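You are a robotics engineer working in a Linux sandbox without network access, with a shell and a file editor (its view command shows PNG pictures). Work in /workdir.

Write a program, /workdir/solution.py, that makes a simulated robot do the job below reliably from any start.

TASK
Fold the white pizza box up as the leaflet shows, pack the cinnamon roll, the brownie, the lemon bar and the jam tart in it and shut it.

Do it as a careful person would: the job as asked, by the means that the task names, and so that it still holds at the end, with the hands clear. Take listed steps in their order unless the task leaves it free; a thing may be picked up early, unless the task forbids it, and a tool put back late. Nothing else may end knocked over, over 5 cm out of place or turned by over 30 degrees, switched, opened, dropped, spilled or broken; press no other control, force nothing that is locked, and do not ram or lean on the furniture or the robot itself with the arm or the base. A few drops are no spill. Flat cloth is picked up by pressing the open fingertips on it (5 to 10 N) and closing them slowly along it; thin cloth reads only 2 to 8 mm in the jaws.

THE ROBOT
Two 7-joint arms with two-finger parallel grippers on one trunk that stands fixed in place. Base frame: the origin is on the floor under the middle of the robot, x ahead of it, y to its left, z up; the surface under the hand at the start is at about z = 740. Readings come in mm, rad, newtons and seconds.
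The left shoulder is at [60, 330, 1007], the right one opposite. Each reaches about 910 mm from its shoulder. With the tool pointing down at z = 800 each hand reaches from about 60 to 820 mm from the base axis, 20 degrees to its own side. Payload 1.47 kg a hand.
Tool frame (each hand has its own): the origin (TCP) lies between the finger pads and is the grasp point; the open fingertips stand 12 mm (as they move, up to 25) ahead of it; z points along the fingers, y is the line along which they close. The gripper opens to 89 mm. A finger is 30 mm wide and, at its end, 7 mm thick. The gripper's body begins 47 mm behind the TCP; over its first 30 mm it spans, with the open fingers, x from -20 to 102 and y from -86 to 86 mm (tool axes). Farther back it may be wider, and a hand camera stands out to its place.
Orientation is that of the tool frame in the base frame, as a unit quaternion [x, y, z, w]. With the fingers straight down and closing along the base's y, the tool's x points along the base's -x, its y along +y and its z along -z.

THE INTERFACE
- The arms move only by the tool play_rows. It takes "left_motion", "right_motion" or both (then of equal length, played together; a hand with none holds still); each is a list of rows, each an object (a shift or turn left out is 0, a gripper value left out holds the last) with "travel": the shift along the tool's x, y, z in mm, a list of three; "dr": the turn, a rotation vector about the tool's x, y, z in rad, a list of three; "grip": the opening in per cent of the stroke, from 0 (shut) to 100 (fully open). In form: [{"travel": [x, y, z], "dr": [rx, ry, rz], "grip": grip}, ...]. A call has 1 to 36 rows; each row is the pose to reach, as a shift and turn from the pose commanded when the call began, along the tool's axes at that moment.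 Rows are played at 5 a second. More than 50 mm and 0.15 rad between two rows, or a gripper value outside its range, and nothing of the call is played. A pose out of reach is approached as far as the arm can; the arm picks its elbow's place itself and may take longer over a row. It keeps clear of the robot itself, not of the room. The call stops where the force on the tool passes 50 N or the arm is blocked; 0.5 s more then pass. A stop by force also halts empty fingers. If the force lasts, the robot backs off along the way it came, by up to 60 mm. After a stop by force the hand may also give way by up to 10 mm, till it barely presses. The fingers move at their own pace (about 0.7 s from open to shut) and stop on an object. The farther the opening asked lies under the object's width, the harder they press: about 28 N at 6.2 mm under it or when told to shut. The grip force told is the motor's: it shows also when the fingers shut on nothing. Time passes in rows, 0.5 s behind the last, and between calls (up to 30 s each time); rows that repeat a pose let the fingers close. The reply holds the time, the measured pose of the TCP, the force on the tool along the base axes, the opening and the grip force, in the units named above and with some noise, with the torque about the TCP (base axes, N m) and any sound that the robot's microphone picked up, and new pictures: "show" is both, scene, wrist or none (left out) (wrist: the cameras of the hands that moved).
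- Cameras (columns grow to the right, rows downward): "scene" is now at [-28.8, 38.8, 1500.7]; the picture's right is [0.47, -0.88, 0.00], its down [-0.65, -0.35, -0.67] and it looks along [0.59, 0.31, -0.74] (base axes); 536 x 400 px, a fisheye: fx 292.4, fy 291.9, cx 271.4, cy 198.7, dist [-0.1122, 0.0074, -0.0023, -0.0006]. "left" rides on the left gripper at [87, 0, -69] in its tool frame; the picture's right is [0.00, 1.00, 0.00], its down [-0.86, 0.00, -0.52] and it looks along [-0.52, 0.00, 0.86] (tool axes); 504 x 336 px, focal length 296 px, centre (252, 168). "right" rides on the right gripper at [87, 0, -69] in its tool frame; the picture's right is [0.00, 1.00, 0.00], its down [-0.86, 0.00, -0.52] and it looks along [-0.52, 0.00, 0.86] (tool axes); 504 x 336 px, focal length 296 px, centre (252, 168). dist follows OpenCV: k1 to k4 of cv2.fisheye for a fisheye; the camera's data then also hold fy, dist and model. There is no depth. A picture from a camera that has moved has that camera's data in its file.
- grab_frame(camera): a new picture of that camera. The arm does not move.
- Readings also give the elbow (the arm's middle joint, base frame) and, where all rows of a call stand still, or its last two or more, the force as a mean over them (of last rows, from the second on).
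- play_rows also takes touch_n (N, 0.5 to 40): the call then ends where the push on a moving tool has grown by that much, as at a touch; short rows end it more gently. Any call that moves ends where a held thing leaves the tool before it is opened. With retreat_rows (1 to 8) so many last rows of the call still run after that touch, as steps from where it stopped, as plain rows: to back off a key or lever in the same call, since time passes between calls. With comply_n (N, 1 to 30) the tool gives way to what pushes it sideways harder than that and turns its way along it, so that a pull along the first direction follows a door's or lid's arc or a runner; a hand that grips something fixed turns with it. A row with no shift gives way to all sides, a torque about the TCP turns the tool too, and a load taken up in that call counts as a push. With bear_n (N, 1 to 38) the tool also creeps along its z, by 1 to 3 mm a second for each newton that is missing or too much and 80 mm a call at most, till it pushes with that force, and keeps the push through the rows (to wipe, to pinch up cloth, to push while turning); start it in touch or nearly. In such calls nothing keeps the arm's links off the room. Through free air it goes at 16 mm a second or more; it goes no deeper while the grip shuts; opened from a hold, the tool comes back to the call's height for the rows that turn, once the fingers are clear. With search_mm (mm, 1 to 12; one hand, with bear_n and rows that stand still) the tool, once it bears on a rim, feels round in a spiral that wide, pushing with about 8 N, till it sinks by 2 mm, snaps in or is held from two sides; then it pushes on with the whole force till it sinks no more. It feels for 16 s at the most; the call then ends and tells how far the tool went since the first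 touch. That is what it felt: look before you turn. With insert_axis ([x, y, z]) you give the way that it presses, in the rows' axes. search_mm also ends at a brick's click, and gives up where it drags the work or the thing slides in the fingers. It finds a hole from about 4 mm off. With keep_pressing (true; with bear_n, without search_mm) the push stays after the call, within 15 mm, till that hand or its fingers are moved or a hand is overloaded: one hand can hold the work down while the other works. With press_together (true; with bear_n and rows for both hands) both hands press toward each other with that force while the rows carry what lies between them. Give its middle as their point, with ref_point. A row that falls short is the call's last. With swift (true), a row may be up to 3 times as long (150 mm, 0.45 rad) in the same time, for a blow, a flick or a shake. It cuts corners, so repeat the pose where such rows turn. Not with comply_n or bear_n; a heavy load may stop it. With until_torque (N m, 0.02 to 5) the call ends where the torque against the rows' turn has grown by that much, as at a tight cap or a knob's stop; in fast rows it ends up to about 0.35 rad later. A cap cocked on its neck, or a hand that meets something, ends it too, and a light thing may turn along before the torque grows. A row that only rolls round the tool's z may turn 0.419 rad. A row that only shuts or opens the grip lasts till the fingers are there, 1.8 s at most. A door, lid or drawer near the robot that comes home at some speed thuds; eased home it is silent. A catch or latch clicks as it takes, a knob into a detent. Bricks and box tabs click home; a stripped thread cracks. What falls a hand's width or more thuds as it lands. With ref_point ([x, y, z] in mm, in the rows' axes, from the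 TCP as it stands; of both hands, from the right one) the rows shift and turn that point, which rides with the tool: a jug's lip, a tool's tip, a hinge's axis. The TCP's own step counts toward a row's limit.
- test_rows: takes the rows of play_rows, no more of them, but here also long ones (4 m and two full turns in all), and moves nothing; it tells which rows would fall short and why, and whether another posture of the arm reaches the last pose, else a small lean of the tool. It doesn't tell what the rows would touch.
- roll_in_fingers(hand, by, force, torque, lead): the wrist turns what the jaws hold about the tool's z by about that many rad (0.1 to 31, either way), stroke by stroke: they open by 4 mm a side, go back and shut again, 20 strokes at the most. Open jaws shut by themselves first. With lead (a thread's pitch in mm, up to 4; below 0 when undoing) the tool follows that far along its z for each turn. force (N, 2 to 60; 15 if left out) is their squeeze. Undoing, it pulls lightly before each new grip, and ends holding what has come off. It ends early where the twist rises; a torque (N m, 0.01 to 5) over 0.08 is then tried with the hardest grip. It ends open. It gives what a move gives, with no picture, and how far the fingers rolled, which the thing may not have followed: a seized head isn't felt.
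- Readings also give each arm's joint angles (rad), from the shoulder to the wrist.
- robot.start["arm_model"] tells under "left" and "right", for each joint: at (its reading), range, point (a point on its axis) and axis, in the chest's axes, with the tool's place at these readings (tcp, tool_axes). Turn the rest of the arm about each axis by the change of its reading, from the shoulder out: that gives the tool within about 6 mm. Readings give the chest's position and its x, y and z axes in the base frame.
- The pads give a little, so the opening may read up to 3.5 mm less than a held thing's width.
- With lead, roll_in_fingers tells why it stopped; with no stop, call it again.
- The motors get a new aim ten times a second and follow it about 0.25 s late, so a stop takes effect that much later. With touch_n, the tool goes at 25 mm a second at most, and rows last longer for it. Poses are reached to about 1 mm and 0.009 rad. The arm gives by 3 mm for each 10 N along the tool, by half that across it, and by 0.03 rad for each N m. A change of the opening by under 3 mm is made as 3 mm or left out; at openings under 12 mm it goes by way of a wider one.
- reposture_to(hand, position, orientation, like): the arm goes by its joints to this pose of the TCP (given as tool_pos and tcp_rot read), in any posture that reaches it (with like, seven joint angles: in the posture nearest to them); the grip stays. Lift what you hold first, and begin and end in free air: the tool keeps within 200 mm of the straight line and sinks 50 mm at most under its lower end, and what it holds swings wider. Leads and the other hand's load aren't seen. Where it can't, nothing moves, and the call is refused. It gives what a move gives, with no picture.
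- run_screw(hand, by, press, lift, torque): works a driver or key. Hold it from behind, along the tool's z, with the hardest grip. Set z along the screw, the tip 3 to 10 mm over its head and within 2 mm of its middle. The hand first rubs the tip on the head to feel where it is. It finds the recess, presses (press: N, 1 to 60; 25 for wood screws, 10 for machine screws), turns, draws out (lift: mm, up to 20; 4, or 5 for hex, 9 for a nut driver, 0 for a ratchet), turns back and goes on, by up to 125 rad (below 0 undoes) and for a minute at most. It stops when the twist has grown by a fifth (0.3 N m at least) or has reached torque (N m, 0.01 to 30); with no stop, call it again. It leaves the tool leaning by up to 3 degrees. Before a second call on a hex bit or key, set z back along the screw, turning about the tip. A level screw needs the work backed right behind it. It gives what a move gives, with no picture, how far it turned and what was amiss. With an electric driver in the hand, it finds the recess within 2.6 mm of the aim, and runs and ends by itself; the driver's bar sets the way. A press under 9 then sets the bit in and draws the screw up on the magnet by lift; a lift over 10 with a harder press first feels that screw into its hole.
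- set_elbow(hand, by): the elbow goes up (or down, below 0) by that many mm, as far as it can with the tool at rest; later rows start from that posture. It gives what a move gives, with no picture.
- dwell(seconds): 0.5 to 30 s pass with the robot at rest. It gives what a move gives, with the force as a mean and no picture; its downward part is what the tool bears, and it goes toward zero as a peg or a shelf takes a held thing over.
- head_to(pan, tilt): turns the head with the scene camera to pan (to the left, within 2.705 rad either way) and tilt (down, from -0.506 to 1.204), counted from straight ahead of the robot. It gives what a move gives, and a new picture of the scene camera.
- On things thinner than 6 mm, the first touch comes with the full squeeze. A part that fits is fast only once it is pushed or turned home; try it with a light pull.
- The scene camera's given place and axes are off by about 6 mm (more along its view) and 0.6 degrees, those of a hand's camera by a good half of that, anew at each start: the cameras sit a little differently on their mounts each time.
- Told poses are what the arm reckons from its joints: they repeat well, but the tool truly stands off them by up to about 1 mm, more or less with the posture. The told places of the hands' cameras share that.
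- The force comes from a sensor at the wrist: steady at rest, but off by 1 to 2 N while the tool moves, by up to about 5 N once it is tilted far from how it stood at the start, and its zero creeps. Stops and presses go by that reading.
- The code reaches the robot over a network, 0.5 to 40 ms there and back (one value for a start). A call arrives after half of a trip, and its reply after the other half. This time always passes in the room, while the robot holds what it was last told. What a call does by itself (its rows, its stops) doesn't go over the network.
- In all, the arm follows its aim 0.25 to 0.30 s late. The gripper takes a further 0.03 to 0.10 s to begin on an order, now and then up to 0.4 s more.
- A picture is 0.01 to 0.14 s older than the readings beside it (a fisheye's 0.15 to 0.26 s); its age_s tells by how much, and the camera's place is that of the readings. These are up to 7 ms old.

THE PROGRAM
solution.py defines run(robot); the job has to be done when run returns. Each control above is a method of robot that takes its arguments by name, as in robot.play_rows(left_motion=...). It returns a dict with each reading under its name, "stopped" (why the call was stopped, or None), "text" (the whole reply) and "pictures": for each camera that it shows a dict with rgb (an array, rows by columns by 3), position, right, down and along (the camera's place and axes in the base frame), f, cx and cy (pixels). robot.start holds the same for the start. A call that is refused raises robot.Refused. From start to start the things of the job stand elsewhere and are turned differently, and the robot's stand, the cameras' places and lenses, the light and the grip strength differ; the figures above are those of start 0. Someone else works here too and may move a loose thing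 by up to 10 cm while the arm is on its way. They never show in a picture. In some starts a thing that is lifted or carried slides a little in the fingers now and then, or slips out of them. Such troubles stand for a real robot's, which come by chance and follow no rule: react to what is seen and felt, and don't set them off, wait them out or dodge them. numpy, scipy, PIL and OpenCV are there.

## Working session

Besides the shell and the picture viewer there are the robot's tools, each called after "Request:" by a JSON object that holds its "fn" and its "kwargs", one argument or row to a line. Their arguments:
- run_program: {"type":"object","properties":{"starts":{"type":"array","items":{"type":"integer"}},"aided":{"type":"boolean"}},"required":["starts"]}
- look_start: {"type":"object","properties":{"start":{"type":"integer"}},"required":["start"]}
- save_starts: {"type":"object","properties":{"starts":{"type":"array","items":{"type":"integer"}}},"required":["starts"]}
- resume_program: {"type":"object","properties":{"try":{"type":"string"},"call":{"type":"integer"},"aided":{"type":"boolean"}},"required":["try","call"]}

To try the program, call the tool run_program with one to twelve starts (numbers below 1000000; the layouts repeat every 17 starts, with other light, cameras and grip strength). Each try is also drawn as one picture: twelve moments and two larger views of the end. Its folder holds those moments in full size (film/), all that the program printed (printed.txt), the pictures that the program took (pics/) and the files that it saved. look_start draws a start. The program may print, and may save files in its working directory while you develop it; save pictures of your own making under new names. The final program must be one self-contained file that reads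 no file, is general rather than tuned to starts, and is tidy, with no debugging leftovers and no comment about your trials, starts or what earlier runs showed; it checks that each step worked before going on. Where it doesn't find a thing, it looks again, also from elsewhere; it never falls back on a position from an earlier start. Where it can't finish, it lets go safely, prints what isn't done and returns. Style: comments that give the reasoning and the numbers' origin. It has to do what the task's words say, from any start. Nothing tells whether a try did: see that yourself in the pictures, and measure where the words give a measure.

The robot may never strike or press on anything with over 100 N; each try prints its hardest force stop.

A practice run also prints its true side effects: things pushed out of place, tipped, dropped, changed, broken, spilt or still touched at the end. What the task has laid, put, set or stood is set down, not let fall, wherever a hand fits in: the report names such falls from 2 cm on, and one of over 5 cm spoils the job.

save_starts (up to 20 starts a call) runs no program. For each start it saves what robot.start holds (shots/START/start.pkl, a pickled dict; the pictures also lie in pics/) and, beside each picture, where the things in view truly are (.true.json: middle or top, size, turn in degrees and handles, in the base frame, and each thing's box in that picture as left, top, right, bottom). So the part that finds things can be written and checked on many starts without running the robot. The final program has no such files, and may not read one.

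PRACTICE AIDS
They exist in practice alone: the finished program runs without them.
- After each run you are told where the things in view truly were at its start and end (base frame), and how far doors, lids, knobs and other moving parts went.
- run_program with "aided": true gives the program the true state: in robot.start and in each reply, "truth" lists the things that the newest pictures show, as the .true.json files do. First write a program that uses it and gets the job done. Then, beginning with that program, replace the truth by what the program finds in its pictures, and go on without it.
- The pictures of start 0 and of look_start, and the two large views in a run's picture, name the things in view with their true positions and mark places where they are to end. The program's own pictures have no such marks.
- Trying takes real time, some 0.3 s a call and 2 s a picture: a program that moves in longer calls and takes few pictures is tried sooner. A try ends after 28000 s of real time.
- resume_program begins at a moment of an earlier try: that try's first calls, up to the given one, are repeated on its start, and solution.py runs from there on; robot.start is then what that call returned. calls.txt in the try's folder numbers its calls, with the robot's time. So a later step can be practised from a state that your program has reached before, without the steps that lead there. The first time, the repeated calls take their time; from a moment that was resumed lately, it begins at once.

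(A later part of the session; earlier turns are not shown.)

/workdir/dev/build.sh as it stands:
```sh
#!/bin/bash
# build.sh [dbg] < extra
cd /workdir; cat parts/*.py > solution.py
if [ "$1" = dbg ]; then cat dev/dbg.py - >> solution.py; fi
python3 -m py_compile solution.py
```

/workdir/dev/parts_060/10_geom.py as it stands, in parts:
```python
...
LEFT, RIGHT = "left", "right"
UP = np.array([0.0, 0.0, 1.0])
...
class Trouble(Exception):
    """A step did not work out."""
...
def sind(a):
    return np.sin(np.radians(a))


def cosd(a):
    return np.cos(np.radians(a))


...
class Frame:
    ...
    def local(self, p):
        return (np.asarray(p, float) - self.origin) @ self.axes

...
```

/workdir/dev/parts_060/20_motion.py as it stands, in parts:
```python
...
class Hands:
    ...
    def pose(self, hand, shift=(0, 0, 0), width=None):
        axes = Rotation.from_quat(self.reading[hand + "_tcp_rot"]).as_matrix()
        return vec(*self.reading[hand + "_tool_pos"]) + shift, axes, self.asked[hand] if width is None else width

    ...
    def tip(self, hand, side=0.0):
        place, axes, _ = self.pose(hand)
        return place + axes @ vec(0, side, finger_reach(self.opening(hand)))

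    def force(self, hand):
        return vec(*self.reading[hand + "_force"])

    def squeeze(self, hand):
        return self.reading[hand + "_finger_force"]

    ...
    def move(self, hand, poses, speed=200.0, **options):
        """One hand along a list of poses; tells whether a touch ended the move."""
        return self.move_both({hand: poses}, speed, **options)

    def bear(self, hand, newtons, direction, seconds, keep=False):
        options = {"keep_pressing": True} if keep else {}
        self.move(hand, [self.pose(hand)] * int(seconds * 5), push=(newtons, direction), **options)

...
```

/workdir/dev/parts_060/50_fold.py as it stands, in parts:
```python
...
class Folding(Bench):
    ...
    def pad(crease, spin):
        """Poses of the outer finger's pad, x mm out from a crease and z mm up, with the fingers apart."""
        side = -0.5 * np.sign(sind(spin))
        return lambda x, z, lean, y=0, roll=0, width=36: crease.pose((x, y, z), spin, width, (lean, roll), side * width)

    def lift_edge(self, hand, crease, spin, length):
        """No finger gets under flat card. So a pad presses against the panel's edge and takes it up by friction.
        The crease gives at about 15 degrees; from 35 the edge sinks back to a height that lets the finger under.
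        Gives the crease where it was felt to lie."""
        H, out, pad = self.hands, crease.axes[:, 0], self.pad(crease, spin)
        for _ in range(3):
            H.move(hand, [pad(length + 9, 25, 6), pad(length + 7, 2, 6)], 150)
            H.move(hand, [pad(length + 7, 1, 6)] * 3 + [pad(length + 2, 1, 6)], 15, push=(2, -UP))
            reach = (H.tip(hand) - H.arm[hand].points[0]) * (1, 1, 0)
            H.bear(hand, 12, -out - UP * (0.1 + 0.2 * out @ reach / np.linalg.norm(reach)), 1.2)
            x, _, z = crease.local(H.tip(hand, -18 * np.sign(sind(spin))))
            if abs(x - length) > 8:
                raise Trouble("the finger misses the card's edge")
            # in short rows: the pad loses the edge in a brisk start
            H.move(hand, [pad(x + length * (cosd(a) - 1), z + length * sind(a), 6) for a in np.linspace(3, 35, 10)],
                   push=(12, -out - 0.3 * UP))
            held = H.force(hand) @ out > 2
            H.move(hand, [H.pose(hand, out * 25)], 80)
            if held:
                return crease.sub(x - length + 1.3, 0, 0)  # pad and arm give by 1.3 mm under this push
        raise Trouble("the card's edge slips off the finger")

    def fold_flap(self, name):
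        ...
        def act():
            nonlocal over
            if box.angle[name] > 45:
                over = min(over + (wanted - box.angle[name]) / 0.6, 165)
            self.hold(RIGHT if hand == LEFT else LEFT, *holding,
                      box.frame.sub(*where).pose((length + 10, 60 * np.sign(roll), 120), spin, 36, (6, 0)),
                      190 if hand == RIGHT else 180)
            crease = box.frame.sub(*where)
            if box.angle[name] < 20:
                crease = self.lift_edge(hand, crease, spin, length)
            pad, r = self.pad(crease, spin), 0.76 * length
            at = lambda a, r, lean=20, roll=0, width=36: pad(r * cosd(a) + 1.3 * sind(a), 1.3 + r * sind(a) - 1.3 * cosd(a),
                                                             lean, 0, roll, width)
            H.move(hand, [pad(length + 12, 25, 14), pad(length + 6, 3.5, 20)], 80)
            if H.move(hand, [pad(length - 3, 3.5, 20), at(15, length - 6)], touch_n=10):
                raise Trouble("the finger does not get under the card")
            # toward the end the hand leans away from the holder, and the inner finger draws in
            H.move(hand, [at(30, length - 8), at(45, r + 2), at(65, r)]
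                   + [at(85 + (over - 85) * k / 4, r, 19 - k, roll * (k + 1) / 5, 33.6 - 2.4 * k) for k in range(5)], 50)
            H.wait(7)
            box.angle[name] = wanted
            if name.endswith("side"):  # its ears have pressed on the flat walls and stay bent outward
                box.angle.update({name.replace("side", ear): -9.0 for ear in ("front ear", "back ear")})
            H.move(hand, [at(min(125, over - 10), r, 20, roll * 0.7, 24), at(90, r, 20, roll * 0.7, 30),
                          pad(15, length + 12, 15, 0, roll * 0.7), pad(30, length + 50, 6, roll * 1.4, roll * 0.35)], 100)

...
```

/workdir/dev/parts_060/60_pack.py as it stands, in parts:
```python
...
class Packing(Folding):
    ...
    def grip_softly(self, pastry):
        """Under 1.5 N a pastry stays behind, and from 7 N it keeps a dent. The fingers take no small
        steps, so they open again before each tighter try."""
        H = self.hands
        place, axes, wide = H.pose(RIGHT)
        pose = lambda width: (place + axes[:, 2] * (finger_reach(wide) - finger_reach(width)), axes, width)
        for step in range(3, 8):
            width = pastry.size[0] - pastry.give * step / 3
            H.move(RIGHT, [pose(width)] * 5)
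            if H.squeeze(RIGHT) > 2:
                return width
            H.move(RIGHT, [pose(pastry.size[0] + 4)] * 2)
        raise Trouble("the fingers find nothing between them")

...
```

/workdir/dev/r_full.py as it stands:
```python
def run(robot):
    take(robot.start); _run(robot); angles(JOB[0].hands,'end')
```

View /workdir/dev/a.png

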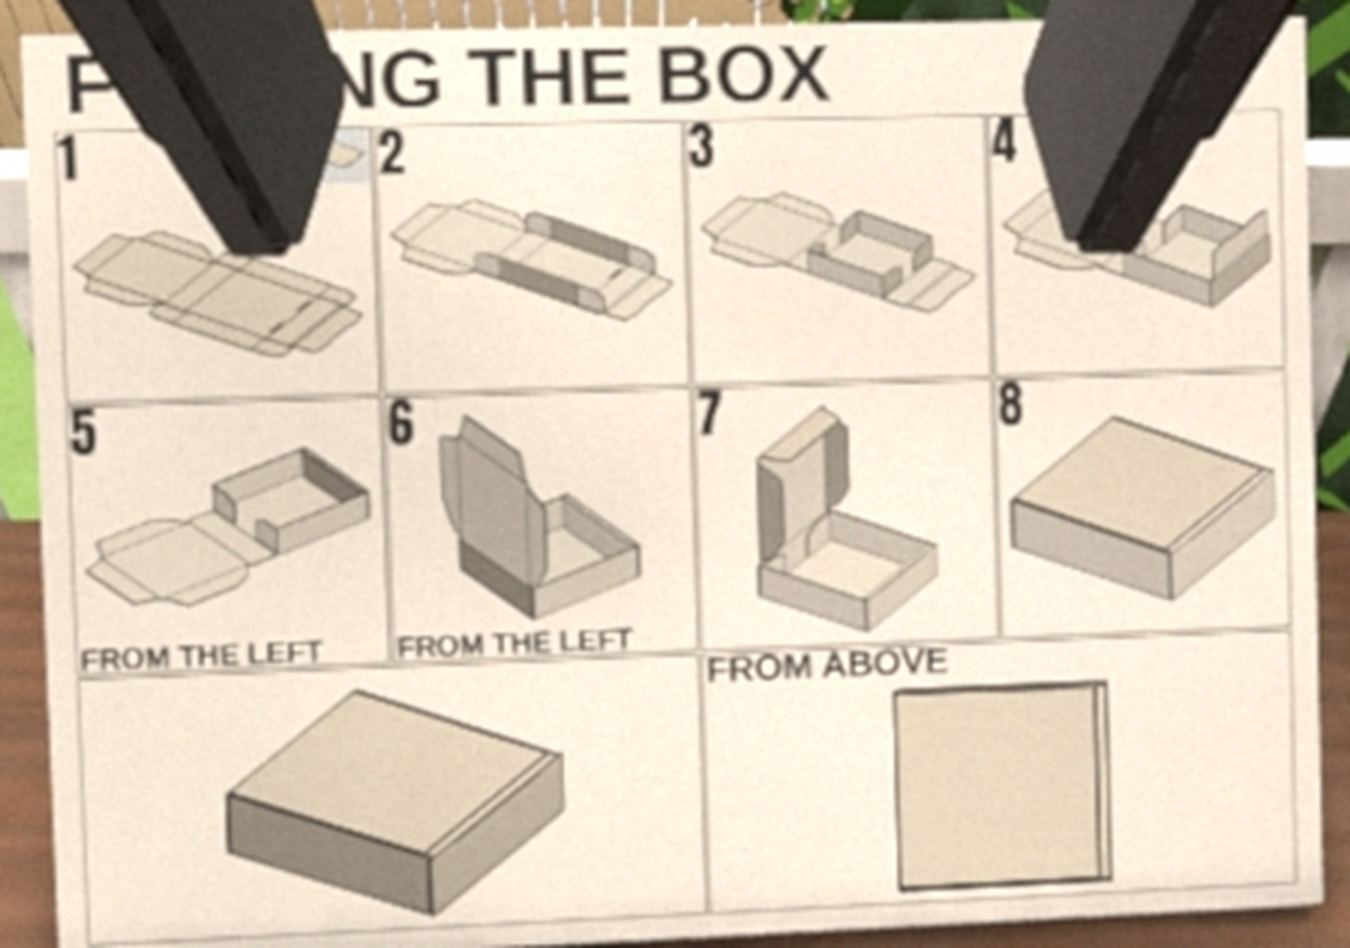

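```bash
cd /workdir; cat dev/r_lift.py; cat dev/sim.py | head -60; cat dev/mont.py; cat runs/060_start1/log.txt | cut -c1-200 | head -70
```

```text
def run(robot):
    J,H=restore(robot,Job); box=J.box; name='near wing'
    where, length, hand, spin, roll, _, *holding = J.FLAPS[name]
    J.bring()
    J.hold(RIGHT,holding[0],holding[1],(-1.55,0.2),box.frame.sub(*where).pose((length + 10, 60 * np.sign(roll), 120), spin, 36, (6, 0)),180)
    crease=box.frame.sub(*where); out=crease.axes[:,0]; pad=J.pad(crease,spin)
    i=lambda v:' '.join(f'{x:.0f}' for x in v)
    def trial(k=0.35,F=8,stages=((0,19),),lean=6,P=5,step=3.3,dn=0.1,roll=0,tilt=0):
        H.move(hand, [pad(length + 9, 25, lean,0,roll), pad(length + 7, 2, lean,0,roll)], 150)
        H.move(hand, [pad(length + 7, 1, lean,0,roll)] * 4 + [pad(length + 2, 1, lean,0,roll)], 15, push=(P, -UP))
        reach = (H.tip(hand) - H.arm[hand].points[0]) * (1, 1, 0)
        H.bear(hand, F, -out - UP * (dn + 0.2 * out @ reach / np.linalg.norm(reach)), 1.4)
        s=''
        for a0,a1 in stages:
            x, y, z = crease.local(H.tip(hand, -18 * np.sign(sind(spin)))); f=crease.axes.T@H.force(hand)
            s+=f"z{z:.1f} {i(f)} > "
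            H.move(hand, [pad(x + length * (cosd(a) - cosd(a0)), z + length * (sind(a)-sind(a0)), lean+tilt*a, y+k*f[1],roll) for a in np.linspace(a0,a1,int((a1-a0)/step)+1)], push=(F, -out - 0.3 * UP))
        f1=crease.axes.T@H.force(hand); p=crease.local(H.tip(hand, -18 * np.sign(sind(spin))))
        H.move(hand, [H.pose(hand, out * 25)], 80)
        return f"[{s}{i(f1)} x{p[0]-length:.0f} z{p[2]:.0f}]"
    for kw in (dict(P=2),dict(),dict(lean=9),dict(lean=12),dict(lean=15),dict(lean=3),dict(lean=0),dict(step=6),dict(step=1.5),dict(tilt=0.5),dict(tilt=1),dict(tilt=-0.5),dict(F=10),dict(F=10,lean=9)):
        print(kw,*[trial(**kw) for _ in range(2)])
    angles(H,'end',LEFT)
# offline geometry checks
import pickle,glob
for _f in ('10_geom','20_motion'): exec(open(f'/workdir/parts/{_f}.py').read())
_s=open('/workdir/dev/dbg.py').read(); exec(_s[_s.index('def balls'):_s.index('def take')])
np.set_printoptions(precision=1, suppress=True, linewidth=170)
ST=pickle.load(open('/workdir/shots/2/start.pkl','rb'))
ARM={h:Arm(ST,h) for h in (LEFT,RIGHT)}
def pairgap(pl,pr,sl=-.3,sr=-.3,v=True):
    ql=ARM[LEFT].posture(pl,sl); qr=ARM[RIGHT].posture(pr,sr)
    if ql is None or qr is None:
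        if v: print('unreachable',ql,qr)
        return -99
    g=gap(balls(ARM[LEFT],ql,pl[2]),balls(ARM[RIGHT],qr,pr[2]))
    if v: print('gap %.0f'%g[0],g[1].round(),'L',ql,'R',qr)
    return g[0]
def boxpts(lo,hi,s=4):
    g=np.stack(np.meshgrid(*[np.linspace(a,b,max(2,int(abs(b-a)/s)+1)) for a,b in zip(lo,hi)]),-1).reshape(-1,3)
    return g[(np.isclose(g,lo)|np.isclose(g,hi)).any(1)]
def grip_points(pose):
    p,R,w=pose; t=finger_reach(w); out={}
    for n,sy in (('f+',1),('f-',-1)):
        f=np.vstack([boxpts((-15,w/2,t-6),(15,w/2+6,t),3),boxpts((-15,w/2,t-40),(15,w/2+13,t-6),3)])
        out[n]=f*(1,sy,1)
        k=np.vstack([boxpts((-15,w/2+5,t-60),(15,w/2+30,t-42)),boxpts((-15,30,t-70),(15,50+w*.4,t-57))])
        out['k'+n[1]]=k*(1,sy,1)
    out['body']=np.vstack([boxpts((-30,-53,-140),(30,53,-47),6),boxpts((-55,-15,-125),(-30,15,-80),6)])
    out['cam']=np.vstack([boxpts((72,-22,-100),(105,22,-55),6),boxpts((30,-15,-125),(90,15,-100),6)])
    return {n:p+a@R.T for n,a in out.items()}
def panels(B,**a):
    """name -> (origin, axes, lo, hi) boxes; angles in degrees"""
    g=lambda n:a.get(n,0); out={}
    def hinge(par,pt,axis,ang):
        R0,t0=par; S=turn(axis,ang); pt=vec(*pt,1.3); return R0@S, R0@(pt-S@pt)+t0
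    root=(B.axes,B.origin)
    def add(n,T,u,v): out[n]=(T[1],T[0],vec(min(u),min(v),0),vec(max(u),max(v),2.6))
    add('base',root,(-81.4,81.4),(-86.6,86.6))
    for s,n in ((-1,'l'),(1,'r')):
        T=hinge(root,(s*81.4,0),(0,-s,0),g(n+'s')); add(n+'s',T,(s*81.4,s*129),(-83.3,83.3))
        add(n+'fe',hinge(T,(0,-83.3),(-1,0,0),g(n+'fe')),(s*84,s*127),(-83.3,-141.5))
        add(n+'be',hinge(T,(0,83.3),(1,0,0),g(n+'be')),(s*84,s*127),(83.3,137))
    T=hinge(root,(0,-86.6),(-1,0,0),g('fw')); add('fw',T,(-83,83),(-86.6,-133.6))
    T=hinge(T,(0,-133.6),(-1,0,0),g('wt')); add('wt',T,(-80,80),(-133.6,-140.5))
    T=hinge(T,(0,-140.5),(-1,0,0),g('iw')); add('iw',T,(-78,78),(-140.5,-186))
    T=hinge(root,(0,86.6),(1,0,0),g('bw')); add('bw',T,(-82,82),(86.6,133.3))
    T=hinge(T,(0,133.3),(1,0,0),g('l')); add('l',T,(-77,77),(133.3,297))
    add('lf',hinge(T,(0,297),(1,0,0),g('lf')),(-70,70),(297,336))
    for s,n in ((-1,'l'),(1,'r')): add(n+'lw',hinge(T,(s*76.5,0),(0,-s,0),g(n+'lw')),(s*76.5,s*116),(155,285))
    return out
def clearance(pose,P,lim=12,v=True,skip=('base',)):
    res=[]
    for gn,pts in grip_points(pose).items():
        z=pts[:,2].min()-740
        if z<lim and gn[0]!='f': res.append((z,gn,'table'))
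        for n,(o,R,lo,hi) in P.items():
            if n in skip: continue
            q=(pts-o)@R; d=np.linalg.norm(np.maximum(np.maximum(lo-q,q-hi),0),axis=1).min()
            if d<lim: res.append((d,gn,n))
    res.sort()
    if v: print('   ',' '.join(f'{g}/{n}={d:.0f}' for d,g,n in res))
    return res
import sys
from PIL import Image
out=sys.argv[1]; cols=int(sys.argv[2]); sc=float(sys.argv[3]); fl=sys.argv[4:]
flip=False
if fl[0]=='flip': flip=True; fl=fl[1:]
ims=[Image.open(f).convert('RGB') for f in fl]
if flip: ims=[i.rotate(180) for i in ims]
ims=[i.resize((int(i.width*sc),int(i.height*sc)),Image.LANCZOS) for i in ims]
w=max(i.width for i in ims);h=max(i.height for i in ims)
W=Image.new('RGB',(w*cols,h*((len(ims)+cols-1)//cols)))
for k,i in enumerate(ims): W.paste(i,(w*(k%cols),h*(k//cols)))
W.save(out)
[7 t=13] survey q=0.98 [413.9 242.3] 20.2 err [0.7 7.3] -0.1 
[24 t=45] survey q=1.00 [403.7 221.2] 2.3 err [0.1 6. ] 0.1 
[50 t=95] calibrate q=0.99 [404.3 214.5] 2.4 err [ 0.7 -0.7] 0.1 
--- Folding the near side t=95.2
[75 t=149] locate q=0.97 [404.9 213.6] 2.6 err [ 0.7 -1. ] 0.1 ns=87/86 nfe=-13/-12 nbe=-13/-12
--- Folding the far side t=148.6
[100 t=197] locate q=0.97 [405.8 215.3] 2.9 err [ 0.4 -0.9] -0.0 ns=87/86 nfe=-13/-12 nbe=-13/-12 fs=85/84 ffe=-8/-8 fbe=-8/-8
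--- Folding the back ears t=197.3
[108 t=213] hold q=0.38 [405.6 215.4] 2.9 err [ 0.  -1.4] 0.0 ns=88/86 nfe=-13/-12 nbe=-13 fs=85/84 ffe=-7/-8 fbe=-8/-8
[123 t=242] locate q=0.97 [406.1 215.7] 2.8 err [ 0.5 -0.5] -0.1 ns=81/81 nfe=-13/-12 nbe=78/83 fs=78/78 ffe=-8/-8 fbe=79/84
--- Folding the front ears t=242.0
[146 t=285] locate q=0.83 [406.2 214.7] 2.8 err [ 0.4 -0.7] 0.2 ns=81/80 nfe=92/87 nbe=80/83 fs=78/78 ffe=95/89 fbe=79/84
--- Creasing the front wall t=284.9
[154 t=298] hold q=0.60 [398.8 210.9] 2.7 err [-7.4 -4.9] 0.0 ns=86/80 nfe=84/87 nbe=80 fs=73/78 ffe=94/89 fbe=79/84
[170 t=326] locate q=0.92 [398.3 218.6] -0.1 err [ 0.5 -0.8] 0.1 fw=20/18 ns=81/80 nfe=88/86 nbe=79/82 fs=73/73 ffe=94/88 fbe=80/84
--- Locking the front wall t=325.9
   !! 195 lock_tabs:1015 heard: click, click
[204 t=390] locate q=0.93 [398.3 218. ] -0.1 err [ 0.1 -0. ] -0.1 fw=87/89 wt=95/89 iw=90/90 ns=90/89 nfe=88/90 nbe=79/82 fs=89/89 ffe=94/90 fbe=79/84
--- Folding the near wing t=390.0
[218 t=421] locate q=0.77 [409.8 145.1] -0.0 err [ 0.6 -0.9] -0.0 fw=90/89 wt=90/89 iw=90/90 ns=90/89 nfe=90/90 nbe=77/82 fs=90/89 ffe=90/90 fbe=79/84
[233 t=448] locate q=0.79 [406.2 135.2] -0.2 err [ 0.6 -0.8] -0.0 fw=90/89 wt=90/89 iw=90/90 ns=90/89 nfe=90/90 nbe=76/82 fs=90/89 ffe=90/90 fbe=79/84
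   !! 247 act:868 left hand out of reach, approached as far as the arm can: row 1 (row 1: joint 4 at its end (1 is at the shoulder); short by 6.0 mm
[258 t=497] locate q=0.83 [406.4 137.5] 0.0 err [ 0.7 -0.3] 0.1 fw=90 wt=90/89 iw=90 ns=90/89 nfe=90 nbe=76/82 nw=9/9 fs=90/89 ffe=90 fbe=78/84
   !! 272 act:868 left hand out of reach, approached as far as the arm can: row 1 (row 1: joint 4 at its end (1 is at the shoulder); short by 8.0 mm
[283 t=546] locate q=0.84 [406.2 138.7] 0.1 err [ 0.9 -0.4] 0.1 fw=90 wt=90/89 iw=90 ns=90/89 nfe=90 nbe=76/82 nw=94/95 fs=90/89 ffe=90 fbe=77/84
--- Folding the far wing t=546.1
[308 t=595] locate q=0.82 [407.  140.7] 0.4 err [ 0.6 -0.7] 0.1 fw=90 wt=90/89 iw=90 ns=90/89 nfe=90 nbe=76/82 nw=93/95 fs=90/89 ffe=90 fbe=76/83 fw=90/91
--- Folding the flap t=595.1
[333 t=641] locate q=0.76 [407.2 142.8] 0.4 err [ 0.9 -0.8] 0.1 fw=90 wt=90/89 iw=90 f=72/72 ns=90/89 nfe=90 nbe=76/82 nw=93/95 fs=90/89 ffe=90 fbe=75/83 fw=90/91
--- Raising the lid t=640.6
[354 t=688] locate q=0.90 [408.3 140.9] 0.3 err [ 1.1 -2.3] -0.5 fw=90 wt=90/89 iw=90/90 bw=39/40 l=4/-0 f=72/72 ns=90/90 nfe=90 nbe=75/86 nw=93/95 fs=90 ffe=90 fbe=75/85 fw=94/90
--- carry cinnamon roll t=691.2
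  grip cinnamon roll ask 44.5 is 45.5 F 2.7 score 0.70 off [-0.2  0.6]
  tray [('cin', 0.9, 33.0, -35.0)]
--- carry brownie t=719.3
  grip brownie ask 41.0 is 42.0 F 2.2 score 0.83 off [ 1.3 -0. ]
  tray [('cin', 0.9, 33.0, -35.0), ('bro', 0.88, 31.0, 36.0)]
--- carry lemon bar t=746.5
  grip lemon bar ask 40.2 is 41.1 F 2.4 score 0.79 off [-0.4  0.1]
  tray [('cin', 0.91, 33.0, -35.0), ('bro', 0.87, 31.0, 36.0), ('lem', 0.85, -33.0, 36.0)]
--- carry jam tart t=774.6
  grip jam tart ask 46.0 is 47.5 F 3.2 score 0.95 off [ 0.4 -0.8]
  tray [('cin', 0.9, 33.0, -35.0), ('bro', 0.87, 31.0, 36.0), ('lem', 0.87, -33.0, 36.0), ('jam', 0.95, -33.0, -33.0)]
--- Shutting the lid t=803.1
   !! 436 tuck_flap:1239 stopped in row 7 (left hand): the held thing left the tool; the commanded pose is now the measured one
     436 tuck_flap:1239 t=840 gap 62 l tip [-0.7 47.2 47.9] F [0.6 1.3 0.7] w 82.5 g 0 r tip [  0.1 -97.8  52.8] F [0.  0.2 1.5] w 0.0 g 16 STOP stopped in row 7 (left hand): the held thing left the t
The box is folded, packed and shut.
[450 t=874] end bw=87 lbe=89 rbe=89 ([406.0, 136.0, 741.0], 1.0, 0)
```

```bash
cd /workdir; diff -r parts dev/parts_060 && python3 - <<'E'
import re
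p='parts/50_fold.py'; s=open(p).read()
old=s[s.index("            H.move(hand, [pad(length + 7, 1, 6)] * 3"):s.index("            held = H.force")]
new='''            H.move(hand, [pad(length + 7, 1, 6)] * 4 + [pad(length + 2, 1, 6)], 15, push=(4, -UP))
            reach = (H.tip(hand) - H.arm[hand].points[0]) * (1, 1, 0)
            H.bear(hand, 12, -out - UP * (0.1 + 0.2 * out @ reach / np.linalg.norm(reach)), 1.2)
            x, y, z = crease.local(H.tip(hand, -18 * np.sign(sind(spin))))
            if abs(x - length) > 8:
                raise Trouble("the finger misses the card's edge")
            # A pull along the edge uses up friction, so it is eased off; and the pad loses the edge in a brisk start.
            y += 0.35 * H.force(hand) @ crease.axes[:, 1]
            angles = [*np.arange(1.5, 21, 1.5), *np.linspace(21, 36, 8), 36, 36, 36, 36]
            H.move(hand, [pad(x + length * (cosd(a) - 1), z + length * sind(a), 6, y) for a in angles], push=(12, -out - 0.3 * UP))
'''
s=s.replace(old,new)
old=s[s.index("            H.move(hand, [pad(length + 12, 25, 14)"):s.index("            # toward the end the hand leans")]
new='''            H.move(hand, [pad(length + 7, 22, 8), pad(length + 5, 3.5, 14)], 80)
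            H.move(hand, [pad(length - 3, 3.5, 17), at(15, length - 6)], 25)
'''
s=s.replace(old,new)
open(p,'w').write(s)
p='parts/60_pack.py'; s=open(p).read()
old=s[s.index("            H.move(RIGHT, [pose(width)] * 5)"):s.index('        raise Trouble("the fingers find nothing')]
new='''            H.move(RIGHT, [pose(width + 5.5)] * 2 + [pose(width)] * 5)
            if H.squeeze(RIGHT) > 2:
                return width
'''
s=s.replace(old,new)
s=s.replace('''The fingers take no small
        steps, so they open again before each tighter try."""''','''The fingers take no small
        steps and overshoot in long ones, so each try starts from 5.5 mm wider."""''')
open(p,'w').write(s)
E
dev/build.sh dbg < dev/r_full.py; diff -r parts dev/parts_060
```

```text
diff -r parts/50_fold.py dev/parts_060/50_fold.py
35c35
<             H.move(hand, [pad(length + 7, 1, 6)] * 4 + [pad(length + 2, 1, 6)], 15, push=(4, -UP))
---
>             H.move(hand, [pad(length + 7, 1, 6)] * 3 + [pad(length + 2, 1, 6)], 15, push=(2, -UP))
38c38
<             x, y, z = crease.local(H.tip(hand, -18 * np.sign(sind(spin))))
---
>             x, _, z = crease.local(H.tip(hand, -18 * np.sign(sind(spin))))
41,44c41,43
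<             # A pull along the edge uses up friction, so it is eased off; and the pad loses the edge in a brisk start.
<             y += 0.35 * H.force(hand) @ crease.axes[:, 1]
<             angles = [*np.arange(1.5, 21, 1.5), *np.linspace(21, 36, 8), 36, 36, 36, 36]
<             H.move(hand, [pad(x + length * (cosd(a) - 1), z + length * sind(a), 6, y) for a in angles], push=(12, -out - 0.3 * UP))
---
>             # in short rows: the pad loses the edge in a brisk start
>             H.move(hand, [pad(x + length * (cosd(a) - 1), z + length * sind(a), 6) for a in np.linspace(3, 35, 10)],
>                    push=(12, -out - 0.3 * UP))
69,70c68,70
<             H.move(hand, [pad(length + 7, 22, 8), pad(length + 5, 3.5, 14)], 80)
<             H.move(hand, [pad(length - 3, 3.5, 17), at(15, length - 6)], 25)
---
>             H.move(hand, [pad(length + 12, 25, 14), pad(length + 6, 3.5, 20)], 80)
>             if H.move(hand, [pad(length - 3, 3.5, 20), at(15, length - 6)], touch_n=10):
>                 raise Trouble("the finger does not get under the card")
diff -r parts/60_pack.py dev/parts_060/60_pack.py
51c51
<         steps and overshoot in long ones, so each try starts from 5.5 mm wider."""
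---
>         steps, so they open again before each tighter try."""
57c57
<             H.move(RIGHT, [pose(width + 5.5)] * 2 + [pose(width)] * 5)
---
>             H.move(RIGHT, [pose(width)] * 5)
59a60
>             H.move(RIGHT, [pose(pastry.size[0] + 4)] * 2)
```

Request:
{"fn": "run_program", "kwargs": {
  "starts": [0,1,2,3,5,8,16,19],
  "aided": true
}}

```text
start 0: the program ran to its end; ended at 914 s after 498 calls; force stops 0; side effects: none; picture: runs/064_start0/film.png
truly, at the start (base frame, mm): white pizza box middle [463.0, 300.0, 741.0], turned -23.0 degrees; cinnamon roll middle [432.0, -30.0, 758.0], turned -29.0 degrees; white pizza box inside top [464.0, 302.0, 743.0], turned -23.0 degrees; brownie middle [454.0, -140.0, 755.0], turned -24.0 degrees; lemon bar middle [390.0, -105.0, 755.0], turned -33.0 degrees; jam tart middle [495.0, -64.0, 754.0], turned -29.0 degrees; baking tin middle [443.0, -85.0, 744.0], turned -29.0 degrees; white pizza box front wall middle [421.0, 199.0, 741.0], turned to -0.0 degrees (shut 90.0, open 0.0); white pizza box inner wall middle [400.0, 149.0, 741.0], turned to 0.0 degrees (shut 90.0, open 0.0); white pizza box wall top middle [410.0, 174.0, 741.0], turned to -0.0 degrees (shut 90.0, open 0.0); white pizza box left front ear middle [323.0, 237.0, 741.0], turned to -0.0 degrees (shut 90.0, open 0.0); white pizza box right front ear middle [517.0, 156.0, 741.0], turned to -0.0 degrees (shut 90.0, open 0.0); white pizza box left side middle [366.0, 341.0, 741.0], turned to 0.0 degrees (shut 90.0, open 0.0); leaflet middle [748.0, 79.0, 873.0], turned -87.0 degrees; white pizza box right side middle [560.0, 260.0, 741.0], turned to 0.0 degrees (shut 90.0, open 0.0); white pizza box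 back wall middle [505.0, 402.0, 741.0], turned to -0.0 degrees (shut 90.0, open 0.0)
truly, at the end (base frame, mm): white pizza box back wall middle [434.0, 237.0, 765.0], turned to 89.1 degrees (shut 90.0, open 0.0); baking tin middle [443.0, -85.0, 744.0], turned -29.0 degrees
truly, parts that move: white pizza box front wall turns from 90 (shut) to 0 (open) degrees: -0 at the start, -1.7 to 90.7 on the way, 89.4 at the end; white pizza box inner wall turns from 90 (shut) to 0 (open) degrees: 0 at the start, 0 to 109.2 on the way, 93.6 at the end; white pizza box wall top turns from 90 (shut) to 0 (open) degrees: -0 at the start, -0.1 to 98 on the way, 85.6 at the end; white pizza box left front ear turns from 90 (shut) to 0 (open) degrees: -0 at the start, -25.4 to 156.3 on the way, 89.6 at the end; white pizza box right front ear turns from 90 (shut) to 0 (open) degrees: -0 at the start, -22.9 to 157.3 on the way, 89.6 at the end; white pizza box left side turns from 90 (shut) to 0 (open) degrees: 0 at the start, 0 to 145.2 on the way, 90.1 at the end; white pizza box right side turns from 90 (shut) to 0 (open) degrees: 0 at the start, 0 to 144.4 on the way, 89.2 at the end; white pizza box back wall turns from 90 (shut) to 0 (open) degrees: -0 at the start, -2 to 90.6 on the way, 89.1 at the end

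start 1: the program ran to its end; ended at 839 s after 475 calls; force stops 0; side effects: none; picture: runs/064_start1/film.png
truly, at the start (base frame, mm): white pizza box middle [413.0, 235.0, 741.0], turned 20.0 degrees; cinnamon roll middle [455.0, -134.0, 758.0], turned 86.0 degrees; white pizza box inside top [413.0, 237.0, 743.0], turned 20.0 degrees; brownie middle [545.0, -67.0, 755.0], turned 91.0 degrees; lemon bar middle [541.0, -139.0, 755.0], turned 82.0 degrees; jam tart middle [459.0, -62.0, 754.0], turned 86.0 degrees; leaflet middle [727.0, 359.0, 873.0], turned -98.0 degrees; white pizza box right back ear middle [474.0, 374.0, 741.0], turned to 0.0 degrees (shut 90.0, open 0.0); baking tin middle [500.0, -100.0, 744.0], turned 86.0 degrees; white pizza box right side middle [512.0, 271.0, 741.0], turned to 0.0 degrees (shut 90.0, open 0.0); white pizza box right lid wing middle [427.0, 473.0, 741.0], turned to 0.0 degrees (shut 90.0, open 0.0); white pizza box back wall middle [375.0, 338.0, 741.0], turned to -0.0 degrees (shut 90.0, open 0.0); white pizza box right front ear middle [551.0, 166.0, 741.0], turned to -0.0 degrees (shut 90.0, open 0.0); white pizza box inner wall middle [470.0, 81.0, 741.0], turned to 0.0 degrees (shut 90.0, open 0.0); white pizza box lid middle [339.0, 437.0, 741.0], turned to 0.0 degrees (shut 90.0, open 0.0); white pizza box front wall middle [451.0, 131.0, 741.0], turned to -0.0 degrees (shut 90.0, open 0.0)
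truly, at the end (base frame, mm): airlock bell middle [420.0, -680.0, 761.0], turned -90.0 degrees; white pizza box back wall middle [408.0, 224.0, 765.0], turned to 88.9 degrees (shut 90.0, open 0.0); baking tin middle [500.0, -100.0, 744.0], turned 86.0 degrees
truly, parts that move: white pizza box right back ear turns from 90 (shut) to 0 (open) degrees: 0 at the start, -23.2 to 147.5 on the way, 89.5 at the end; white pizza box right side turns from 90 (shut) to 0 (open) degrees: 0 at the start, 0 to 144.5 on the way, 89.2 at the end; white pizza box right lid wing turns from 90 (shut) to 0 (open) degrees: 0 at the start, 0 to 154.2 on the way, 90.4 at the end; white pizza box back wall turns from 90 (shut) to 0 (open) degrees: -0 at the start, -1.8 to 90.5 on the way, 88.9 at the end; white pizza box right front ear turns from 90 (shut) to 0 (open) degrees: -0 at the start, -23.3 to 158.1 on the way, 89.6 at the end; white pizza box inner wall turns from 90 (shut) to 0 (open) degrees: 0 at the start, 0 to 105 on the way, 91.7 at the end; white pizza box lid turns from 90 (shut) to 0 (open) degrees: 0 at the start, -0.2 to 91.6 on the way, 91.6 at the end; white pizza box front wall turns from 90 (shut) to 0 (open) degrees: -0 at the start, -3.9 to 90.6 on the way, 89.4 at the end

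start 2: the program ran to its end; ended at 833 s after 456 calls; force stops 0; side effects: none; picture: runs/064_start2/film.png
truly, at the start (base frame, mm): white pizza box middle [435.0, 121.0, 741.0], turned 8.0 degrees; cinnamon roll middle [687.0, -223.0, 758.0], turned -152.0 degrees; white pizza box inside top [434.0, 122.0, 743.0], turned 8.0 degrees; brownie middle [582.0, -182.0, 755.0], turned -147.0 degrees; lemon bar middle [646.0, -148.0, 755.0], turned -156.0 degrees; jam tart middle [623.0, -257.0, 754.0], turned -152.0 degrees; white pizza box front wall middle [450.0, 12.0, 741.0], turned to -0.0 degrees (shut 90.0, open 0.0); white pizza box right side middle [539.0, 135.0, 741.0], turned to 0.0 degrees (shut 90.0, open 0.0); white pizza box wall top middle [453.0, -15.0, 741.0], turned to -0.0 degrees (shut 90.0, open 0.0); white pizza box right front ear middle [554.0, 24.0, 741.0], turned to -0.0 degrees (shut 90.0, open 0.0); white pizza box left side middle [330.0, 106.0, 741.0], turned to 0.0 degrees (shut 90.0, open 0.0); white pizza box inner wall middle [457.0, -41.0, 741.0], turned to 0.0 degrees (shut 90.0, open 0.0); white pizza box left front ear middle [346.0, -5.0, 741.0], turned to -0.0 degrees (shut 90.0, open 0.0); white pizza box back wall middle [420.0, 230.0, 741.0], turned to -0.0 degrees (shut 90.0, open 0.0); white pizza box right back ear middle [524.0, 244.0, 741.0], turned to 0.0 degrees (shut 90.0, open 0.0); white pizza box left back ear middle [316.0, 215.0, 741.0], turned to 0.0 degrees (shut 90.0, open 0.0)
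truly, at the end (base frame, mm): white pizza box back wall middle [389.0, 274.0, 765.0], turned to 87.4 degrees (shut 90.0, open 0.0); white pizza box lid middle [390.0, 193.0, 787.0], turned to 93.9 degrees (shut 90.0, open 0.0); white pizza box left lid wing middle [314.0, 190.0, 768.0], turned to 93.2 degrees (shut 90.0, open 0.0)
truly, parts that move: white pizza box front wall turns from 90 (shut) to 0 (open) degrees: -0 at the start, -1.3 to 90.7 on the way, 89.4 at the end; white pizza box right side turns from 90 (shut) to 0 (open) degrees: 0 at the start, 0 to 144.4 on the way, 89.4 at the end; white pizza box wall top turns from 90 (shut) to 0 (open) degrees: -0 at the start, -0 to 97.9 on the way, 85.6 at the end; white pizza box right front ear turns from 90 (shut) to 0 (open) degrees: -0 at the start, -23.1 to 155.7 on the way, 89.6 at the end; white pizza box left side turns from 90 (shut) to 0 (open) degrees: 0 at the start, 0 to 146.9 on the way, 90.3 at the end; white pizza box inner wall turns from 90 (shut) to 0 (open) degrees: 0 at the start, 0 to 109.3 on the way, 93.5 at the end; white pizza box left front ear turns from 90 (shut) to 0 (open) degrees: -0 at the start, -28.7 to 158.9 on the way, 89.6 at the end; white pizza box back wall turns from 90 (shut) to 0 (open) degrees: -0 at the start, -1.9 to 90.5 on the way, 87.4 at the end

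start 3: the program ran to its end; ended at 844 s after 455 calls; force stops 0; side effects: none; picture: runs/064_start3/film.png
truly, at the start (base frame, mm): white pizza box middle [418.0, 75.0, 741.0], turned 12.0 degrees; cinnamon roll middle [461.0, -244.0, 758.0], turned -3.0 degrees; white pizza box inside top [418.0, 77.0, 743.0], turned 12.0 degrees; brownie middle [528.0, -334.0, 755.0], turned 2.0 degrees; lemon bar middle [456.0, -330.0, 755.0], turned -7.0 degrees; jam tart middle [533.0, -248.0, 754.0], turned -3.0 degrees; white pizza box right side middle [521.0, 97.0, 741.0], turned to 0.0 degrees (shut 90.0, open 0.0); white pizza box front wall middle [442.0, -33.0, 741.0], turned to -0.0 degrees (shut 90.0, open 0.0); white pizza box right front ear middle [545.0, -13.0, 741.0], turned to -0.0 degrees (shut 90.0, open 0.0); white pizza box wall top middle [447.0, -59.0, 741.0], turned to -0.0 degrees (shut 90.0, open 0.0); white pizza box inner wall middle [453.0, -85.0, 741.0], turned to 0.0 degrees (shut 90.0, open 0.0); white pizza box left side middle [316.0, 53.0, 741.0], turned to 0.0 degrees (shut 90.0, open 0.0); white pizza box back wall middle [395.0, 183.0, 741.0], turned to -0.0 degrees (shut 90.0, open 0.0); white pizza box left front ear middle [339.0, -57.0, 741.0], turned to -0.0 degrees (shut 90.0, open 0.0); white pizza box right back ear middle [498.0, 204.0, 741.0], turned to 0.0 degrees (shut 90.0, open 0.0); white pizza box left back ear middle [293.0, 160.0, 741.0], turned to 0.0 degrees (shut 90.0, open 0.0)
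truly, at the end (base frame, mm): baking tin middle [495.0, -289.0, 744.0], turned -3.0 degrees; white pizza box back wall middle [430.0, 271.0, 765.0], turned to 87.6 degrees (shut 90.0, open 0.0); white pizza box lid middle [432.0, 191.0, 788.0], turned to 92.7 degrees (shut 90.0, open 0.0)
truly, parts that move: white pizza box right side turns from 90 (shut) to 0 (open) degrees: 0 at the start, 0 to 144.4 on the way, 89.2 at the end; white pizza box front wall turns from 90 (shut) to 0 (open) degrees: -0 at the start, -2.9 to 90.6 on the way, 89.4 at the end; white pizza box right front ear turns from 90 (shut) to 0 (open) degrees: -0 at the start, -23.1 to 155.3 on the way, 89.6 at the end; white pizza box wall top turns from 90 (shut) to 0 (open) degrees: -0 at the start, -0.1 to 97.7 on the way, 89.1 at the end; white pizza box inner wall turns from 90 (shut) to 0 (open) degrees: 0 at the start, 0 to 100.2 on the way, 90.1 at the end; white pizza box left side turns from 90 (shut) to 0 (open) degrees: 0 at the start, 0 to 146.5 on the way, 89.9 at the end; white pizza box back wall turns from 90 (shut) to 0 (open) degrees: -0 at the start, -1.9 to 90.5 on the way, 87.6 at the end; white pizza box left front ear turns from 90 (shut) to 0 (open) degrees: -0 at the start, -27.9 to 156.6 on the way, 89.6 at the end

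start 5: the program ran to its end; ended at 862 s after 472 calls; force stops 0; side effects: none; picture: runs/064_start5/film.png
truly, at the start (base frame, mm): white pizza box middle [357.0, 258.0, 741.0], turned 14.0 degrees; cinnamon roll middle [459.0, -75.0, 758.0], turned -85.0 degrees; white pizza box inside top [356.0, 259.0, 743.0], turned 14.0 degrees; brownie middle [379.0, -154.0, 755.0], turned -80.0 degrees; lemon bar middle [373.0, -82.0, 755.0], turned -89.0 degrees; jam tart middle [465.0, -147.0, 754.0], turned -85.0 degrees; baking tin middle [419.0, -115.0, 744.0], turned -85.0 degrees; white pizza box front wall middle [383.0, 151.0, 741.0], turned to -0.0 degrees (shut 90.0, open 0.0); white pizza box right front ear middle [486.0, 174.0, 741.0], turned to -0.0 degrees (shut 90.0, open 0.0); white pizza box wall top middle [390.0, 125.0, 741.0], turned to -0.0 degrees (shut 90.0, open 0.0); white pizza box inner wall middle [396.0, 99.0, 741.0], turned to 0.0 degrees (shut 90.0, open 0.0); white pizza box right side middle [459.0, 283.0, 741.0], turned to 0.0 degrees (shut 90.0, open 0.0); white pizza box left front ear middle [282.0, 123.0, 741.0], turned to -0.0 degrees (shut 90.0, open 0.0); white pizza box left side middle [254.0, 232.0, 741.0], turned to 0.0 degrees (shut 90.0, open 0.0); white pizza box back wall middle [330.0, 365.0, 741.0], turned to -0.0 degrees (shut 90.0, open 0.0); white pizza box right back ear middle [432.0, 389.0, 741.0], turned to 0.0 degrees (shut 90.0, open 0.0)
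truly, at the end (base frame, mm): baking tin middle [419.0, -115.0, 744.0], turned -85.0 degrees; white pizza box back wall middle [438.0, 228.0, 765.0], turned to 87.3 degrees (shut 90.0, open 0.0)
truly, parts that move: white pizza box front wall turns from 90 (shut) to 0 (open) degrees: -0 at the start, -3.9 to 90.6 on the way, 89.4 at the end; white pizza box right front ear turns from 90 (shut) to 0 (open) degrees: -0 at the start, -21.9 to 157.5 on the way, 89.6 at the end; white pizza box wall top turns from 90 (shut) to 0 (open) degrees: -0 at the start, -0.1 to 97.7 on the way, 89.1 at the end; white pizza box inner wall turns from 90 (shut) to 0 (open) degrees: 0 at the start, 0 to 99.7 on the way, 90 at the end; white pizza box right side turns from 90 (shut) to 0 (open) degrees: 0 at the start, 0 to 144 on the way, 89.2 at the end; white pizza box left front ear turns from 90 (shut) to 0 (open) degrees: -0 at the start, -27.9 to 157 on the way, 89.6 at the end; white pizza box left side turns from 90 (shut) to 0 (open) degrees: 0 at the start, 0 to 146.6 on the way, 90.1 at the end; white pizza box back wall turns from 90 (shut) to 0 (open) degrees: -0 at the start, -1.8 to 90.6 on the way, 87.3 at the end

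start 8: the program ran to its end; ended at 888 s after 487 calls; force stops 0; side effects: none; picture: runs/064_start8/film.png
truly, at the start (base frame, mm): white pizza box middle [425.0, 164.0, 741.0], turned -29.0 degrees; cinnamon roll middle [427.0, -193.0, 758.0], turned 128.0 degrees; white pizza box inside top [426.0, 165.0, 743.0], turned -29.0 degrees; brownie middle [451.0, -83.0, 755.0], turned 133.0 degrees; lemon bar middle [495.0, -140.0, 755.0], turned 124.0 degrees; jam tart middle [383.0, -136.0, 754.0], turned 128.0 degrees; white pizza box right side middle [517.0, 112.0, 741.0], turned to 0.0 degrees (shut 90.0, open 0.0); baking tin middle [439.0, -138.0, 744.0], turned 128.0 degrees; white pizza box front wall middle [371.0, 67.0, 741.0], turned to -0.0 degrees (shut 90.0, open 0.0); white pizza box back wall middle [479.0, 260.0, 741.0], turned to -0.0 degrees (shut 90.0, open 0.0); white pizza box left side middle [334.0, 215.0, 741.0], turned to 0.0 degrees (shut 90.0, open 0.0); white pizza box wall top middle [358.0, 44.0, 741.0], turned to -0.0 degrees (shut 90.0, open 0.0); white pizza box right front ear middle [462.0, 14.0, 741.0], turned to -0.0 degrees (shut 90.0, open 0.0); white pizza box right back ear middle [570.0, 208.0, 741.0], turned to 0.0 degrees (shut 90.0, open 0.0); white pizza box inner wall middle [345.0, 21.0, 741.0], turned to 0.0 degrees (shut 90.0, open 0.0); white pizza box left front ear middle [279.0, 117.0, 741.0], turned to -0.0 degrees (shut 90.0, open 0.0)
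truly, at the end (base frame, mm): baking tin middle [439.0, -138.0, 744.0], turned 128.0 degrees; white pizza box back wall middle [429.0, 234.0, 765.0], turned to 87.3 degrees (shut 90.0, open 0.0)
truly, parts that move: white pizza box right side turns from 90 (shut) to 0 (open) degrees: 0 at the start, 0 to 142.8 on the way, 89.3 at the end; white pizza box front wall turns from 90 (shut) to 0 (open) degrees: -0 at the start, -3.1 to 90.6 on the way, 89.4 at the end; white pizza box back wall turns from 90 (shut) to 0 (open) degrees: -0 at the start, -1.9 to 90.6 on the way, 87.3 at the end; white pizza box left side turns from 90 (shut) to 0 (open) degrees: 0 at the start, 0 to 145.9 on the way, 90.3 at the end; white pizza box wall top turns from 90 (shut) to 0 (open) degrees: -0 at the start, -0.1 to 97.9 on the way, 89 at the end; white pizza box right front ear turns from 90 (shut) to 0 (open) degrees: -0 at the start, -18.7 to 157 on the way, 89.6 at the end; white pizza box right back ear turns from 90 (shut) to 0 (open) degrees: 0 at the start, -18.7 to 147.9 on the way, 89.4 at the end; white pizza box inner wall turns from 90 (shut) to 0 (open) degrees: 0 at the start, 0 to 102.6 on the way, 90.2 at the end

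start 16: the program ran to its end; ended at 888 s after 489 calls; force stops 0; side effects: none; picture: runs/064_start16/film.png
truly, at the start (base frame, mm): white pizza box middle [518.0, 208.0, 741.0], turned 49.0 degrees; cinnamon roll middle [570.0, -223.0, 758.0], turned 88.0 degrees; white pizza box inside top [517.0, 209.0, 743.0], turned 49.0 degrees; brownie middle [658.0, -154.0, 755.0], turned 93.0 degrees; lemon bar middle [656.0, -226.0, 755.0], turned 84.0 degrees; jam tart middle [572.0, -151.0, 754.0], turned 88.0 degrees; baking tin middle [614.0, -189.0, 744.0], turned 88.0 degrees; white pizza box left back ear middle [367.0, 201.0, 741.0], turned to 0.0 degrees (shut 90.0, open 0.0); white pizza box left side middle [449.0, 129.0, 741.0], turned to 0.0 degrees (shut 90.0, open 0.0); white pizza box back wall middle [435.0, 281.0, 741.0], turned to -0.0 degrees (shut 90.0, open 0.0); white pizza box left lid wing middle [291.0, 280.0, 741.0], turned to 0.0 degrees (shut 90.0, open 0.0); white pizza box lid middle [356.0, 350.0, 741.0], turned to -0.0 degrees (shut 90.0, open 0.0); white pizza box left front ear middle [534.0, 55.0, 741.0], turned to -0.0 degrees (shut 90.0, open 0.0); white pizza box right back ear middle [505.0, 359.0, 741.0], turned to 0.0 degrees (shut 90.0, open 0.0); white pizza box front wall middle [601.0, 135.0, 741.0], turned to -0.0 degrees (shut 90.0, open 0.0); white pizza box right side middle [588.0, 287.0, 741.0], turned to -0.0 degrees (shut 90.0, open 0.0)
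truly, at the end (base frame, mm): white pizza box back wall middle [476.0, 228.0, 765.0], turned to 87.3 degrees (shut 90.0, open 0.0)
truly, parts that move: white pizza box left back ear turns from 90 (shut) to 0 (open) degrees: 0 at the start, -26.4 to 150.3 on the way, 89.4 at the end; white pizza box left side turns from 90 (shut) to 0 (open) degrees: 0 at the start, -0.1 to 145.6 on the way, 89.7 at the end; white pizza box back wall turns from 90 (shut) to 0 (open) degrees: -0 at the start, -1.9 to 90.6 on the way, 87.3 at the end; white pizza box left lid wing turns from 90 (shut) to 0 (open) degrees: 0 at the start, 0 to 160.3 on the way, 93.8 at the end; white pizza box lid turns from 90 (shut) to 0 (open) degrees: -0 at the start, -0.2 to 93 on the way, 93 at the end; white pizza box left front ear turns from 90 (shut) to 0 (open) degrees: -0 at the start, -26.4 to 155.9 on the way, 89.6 at the end; white pizza box right back ear turns from 90 (shut) to 0 (open) degrees: 0 at the start, -19 to 143.2 on the way, 89.4 at the end; white pizza box front wall turns from 90 (shut) to 0 (open) degrees: -0 at the start, -2.3 to 90.6 on the way, 89.4 at the end

start 19: the program ran to its end; ended at 803 s after 442 calls; force stops 0; side effects: none; picture: runs/064_start19/film.png
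truly, at the start (base frame, mm): white pizza box middle [435.0, 121.0, 741.0], turned 8.0 degrees; cinnamon roll middle [687.0, -223.0, 758.0], turned -152.0 degrees; white pizza box inside top [434.0, 122.0, 743.0], turned 8.0 degrees; brownie middle [582.0, -182.0, 755.0], turned -147.0 degrees; lemon bar middle [646.0, -148.0, 755.0], turned -156.0 degrees; jam tart middle [623.0, -257.0, 754.0], turned -152.0 degrees; white pizza box right side middle [539.0, 135.0, 741.0], turned to 0.0 degrees (shut 90.0, open 0.0); white pizza box right front ear middle [554.0, 24.0, 741.0], turned to -0.0 degrees (shut 90.0, open 0.0); white pizza box front wall middle [450.0, 12.0, 741.0], turned to -0.0 degrees (shut 90.0, open 0.0); white pizza box wall top middle [453.0, -15.0, 741.0], turned to -0.0 degrees (shut 90.0, open 0.0); white pizza box right back ear middle [524.0, 244.0, 741.0], turned to 0.0 degrees (shut 90.0, open 0.0); white pizza box inner wall middle [457.0, -41.0, 741.0], turned to 0.0 degrees (shut 90.0, open 0.0); white pizza box back wall middle [420.0, 230.0, 741.0], turned to -0.0 degrees (shut 90.0, open 0.0); leaflet middle [720.0, 259.0, 873.0], turned -77.0 degrees; white pizza box left side middle [330.0, 106.0, 741.0], turned to 0.0 degrees (shut 90.0, open 0.0); white pizza box left front ear middle [346.0, -5.0, 741.0], turned to -0.0 degrees (shut 90.0, open 0.0)
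truly, at the end (base frame, mm): white pizza box back wall middle [386.0, 268.0, 765.0], turned to 87.3 degrees (shut 90.0, open 0.0); white pizza box lid middle [387.0, 188.0, 788.0], turned to 93.0 degrees (shut 90.0, open 0.0)
truly, parts that move: white pizza box right side turns from 90 (shut) to 0 (open) degrees: 0 at the start, 0 to 144.9 on the way, 89.3 at the end; white pizza box right front ear turns from 90 (shut) to 0 (open) degrees: -0 at the start, -24.4 to 153.6 on the way, 89.6 at the end; white pizza box front wall turns from 90 (shut) to 0 (open) degrees: -0 at the start, -2.4 to 90.6 on the way, 89.4 at the end; white pizza box wall top turns from 90 (shut) to 0 (open) degrees: -0 at the start, -0 to 97.6 on the way, 86.2 at the end; white pizza box right back ear turns from 90 (shut) to 0 (open) degrees: 0 at the start, -24.3 to 143.6 on the way, 89.4 at the end; white pizza box inner wall turns from 90 (shut) to 0 (open) degrees: 0 at the start, 0 to 109.3 on the way, 92.9 at the end; white pizza box back wall turns from 90 (shut) to 0 (open) degrees: -0 at the start, -1.9 to 90.5 on the way, 87.3 at the end; white pizza box left side turns from 90 (shut) to 0 (open) degrees: 0 at the start, 0 to 146.3 on the way, 89.9 at the end
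```

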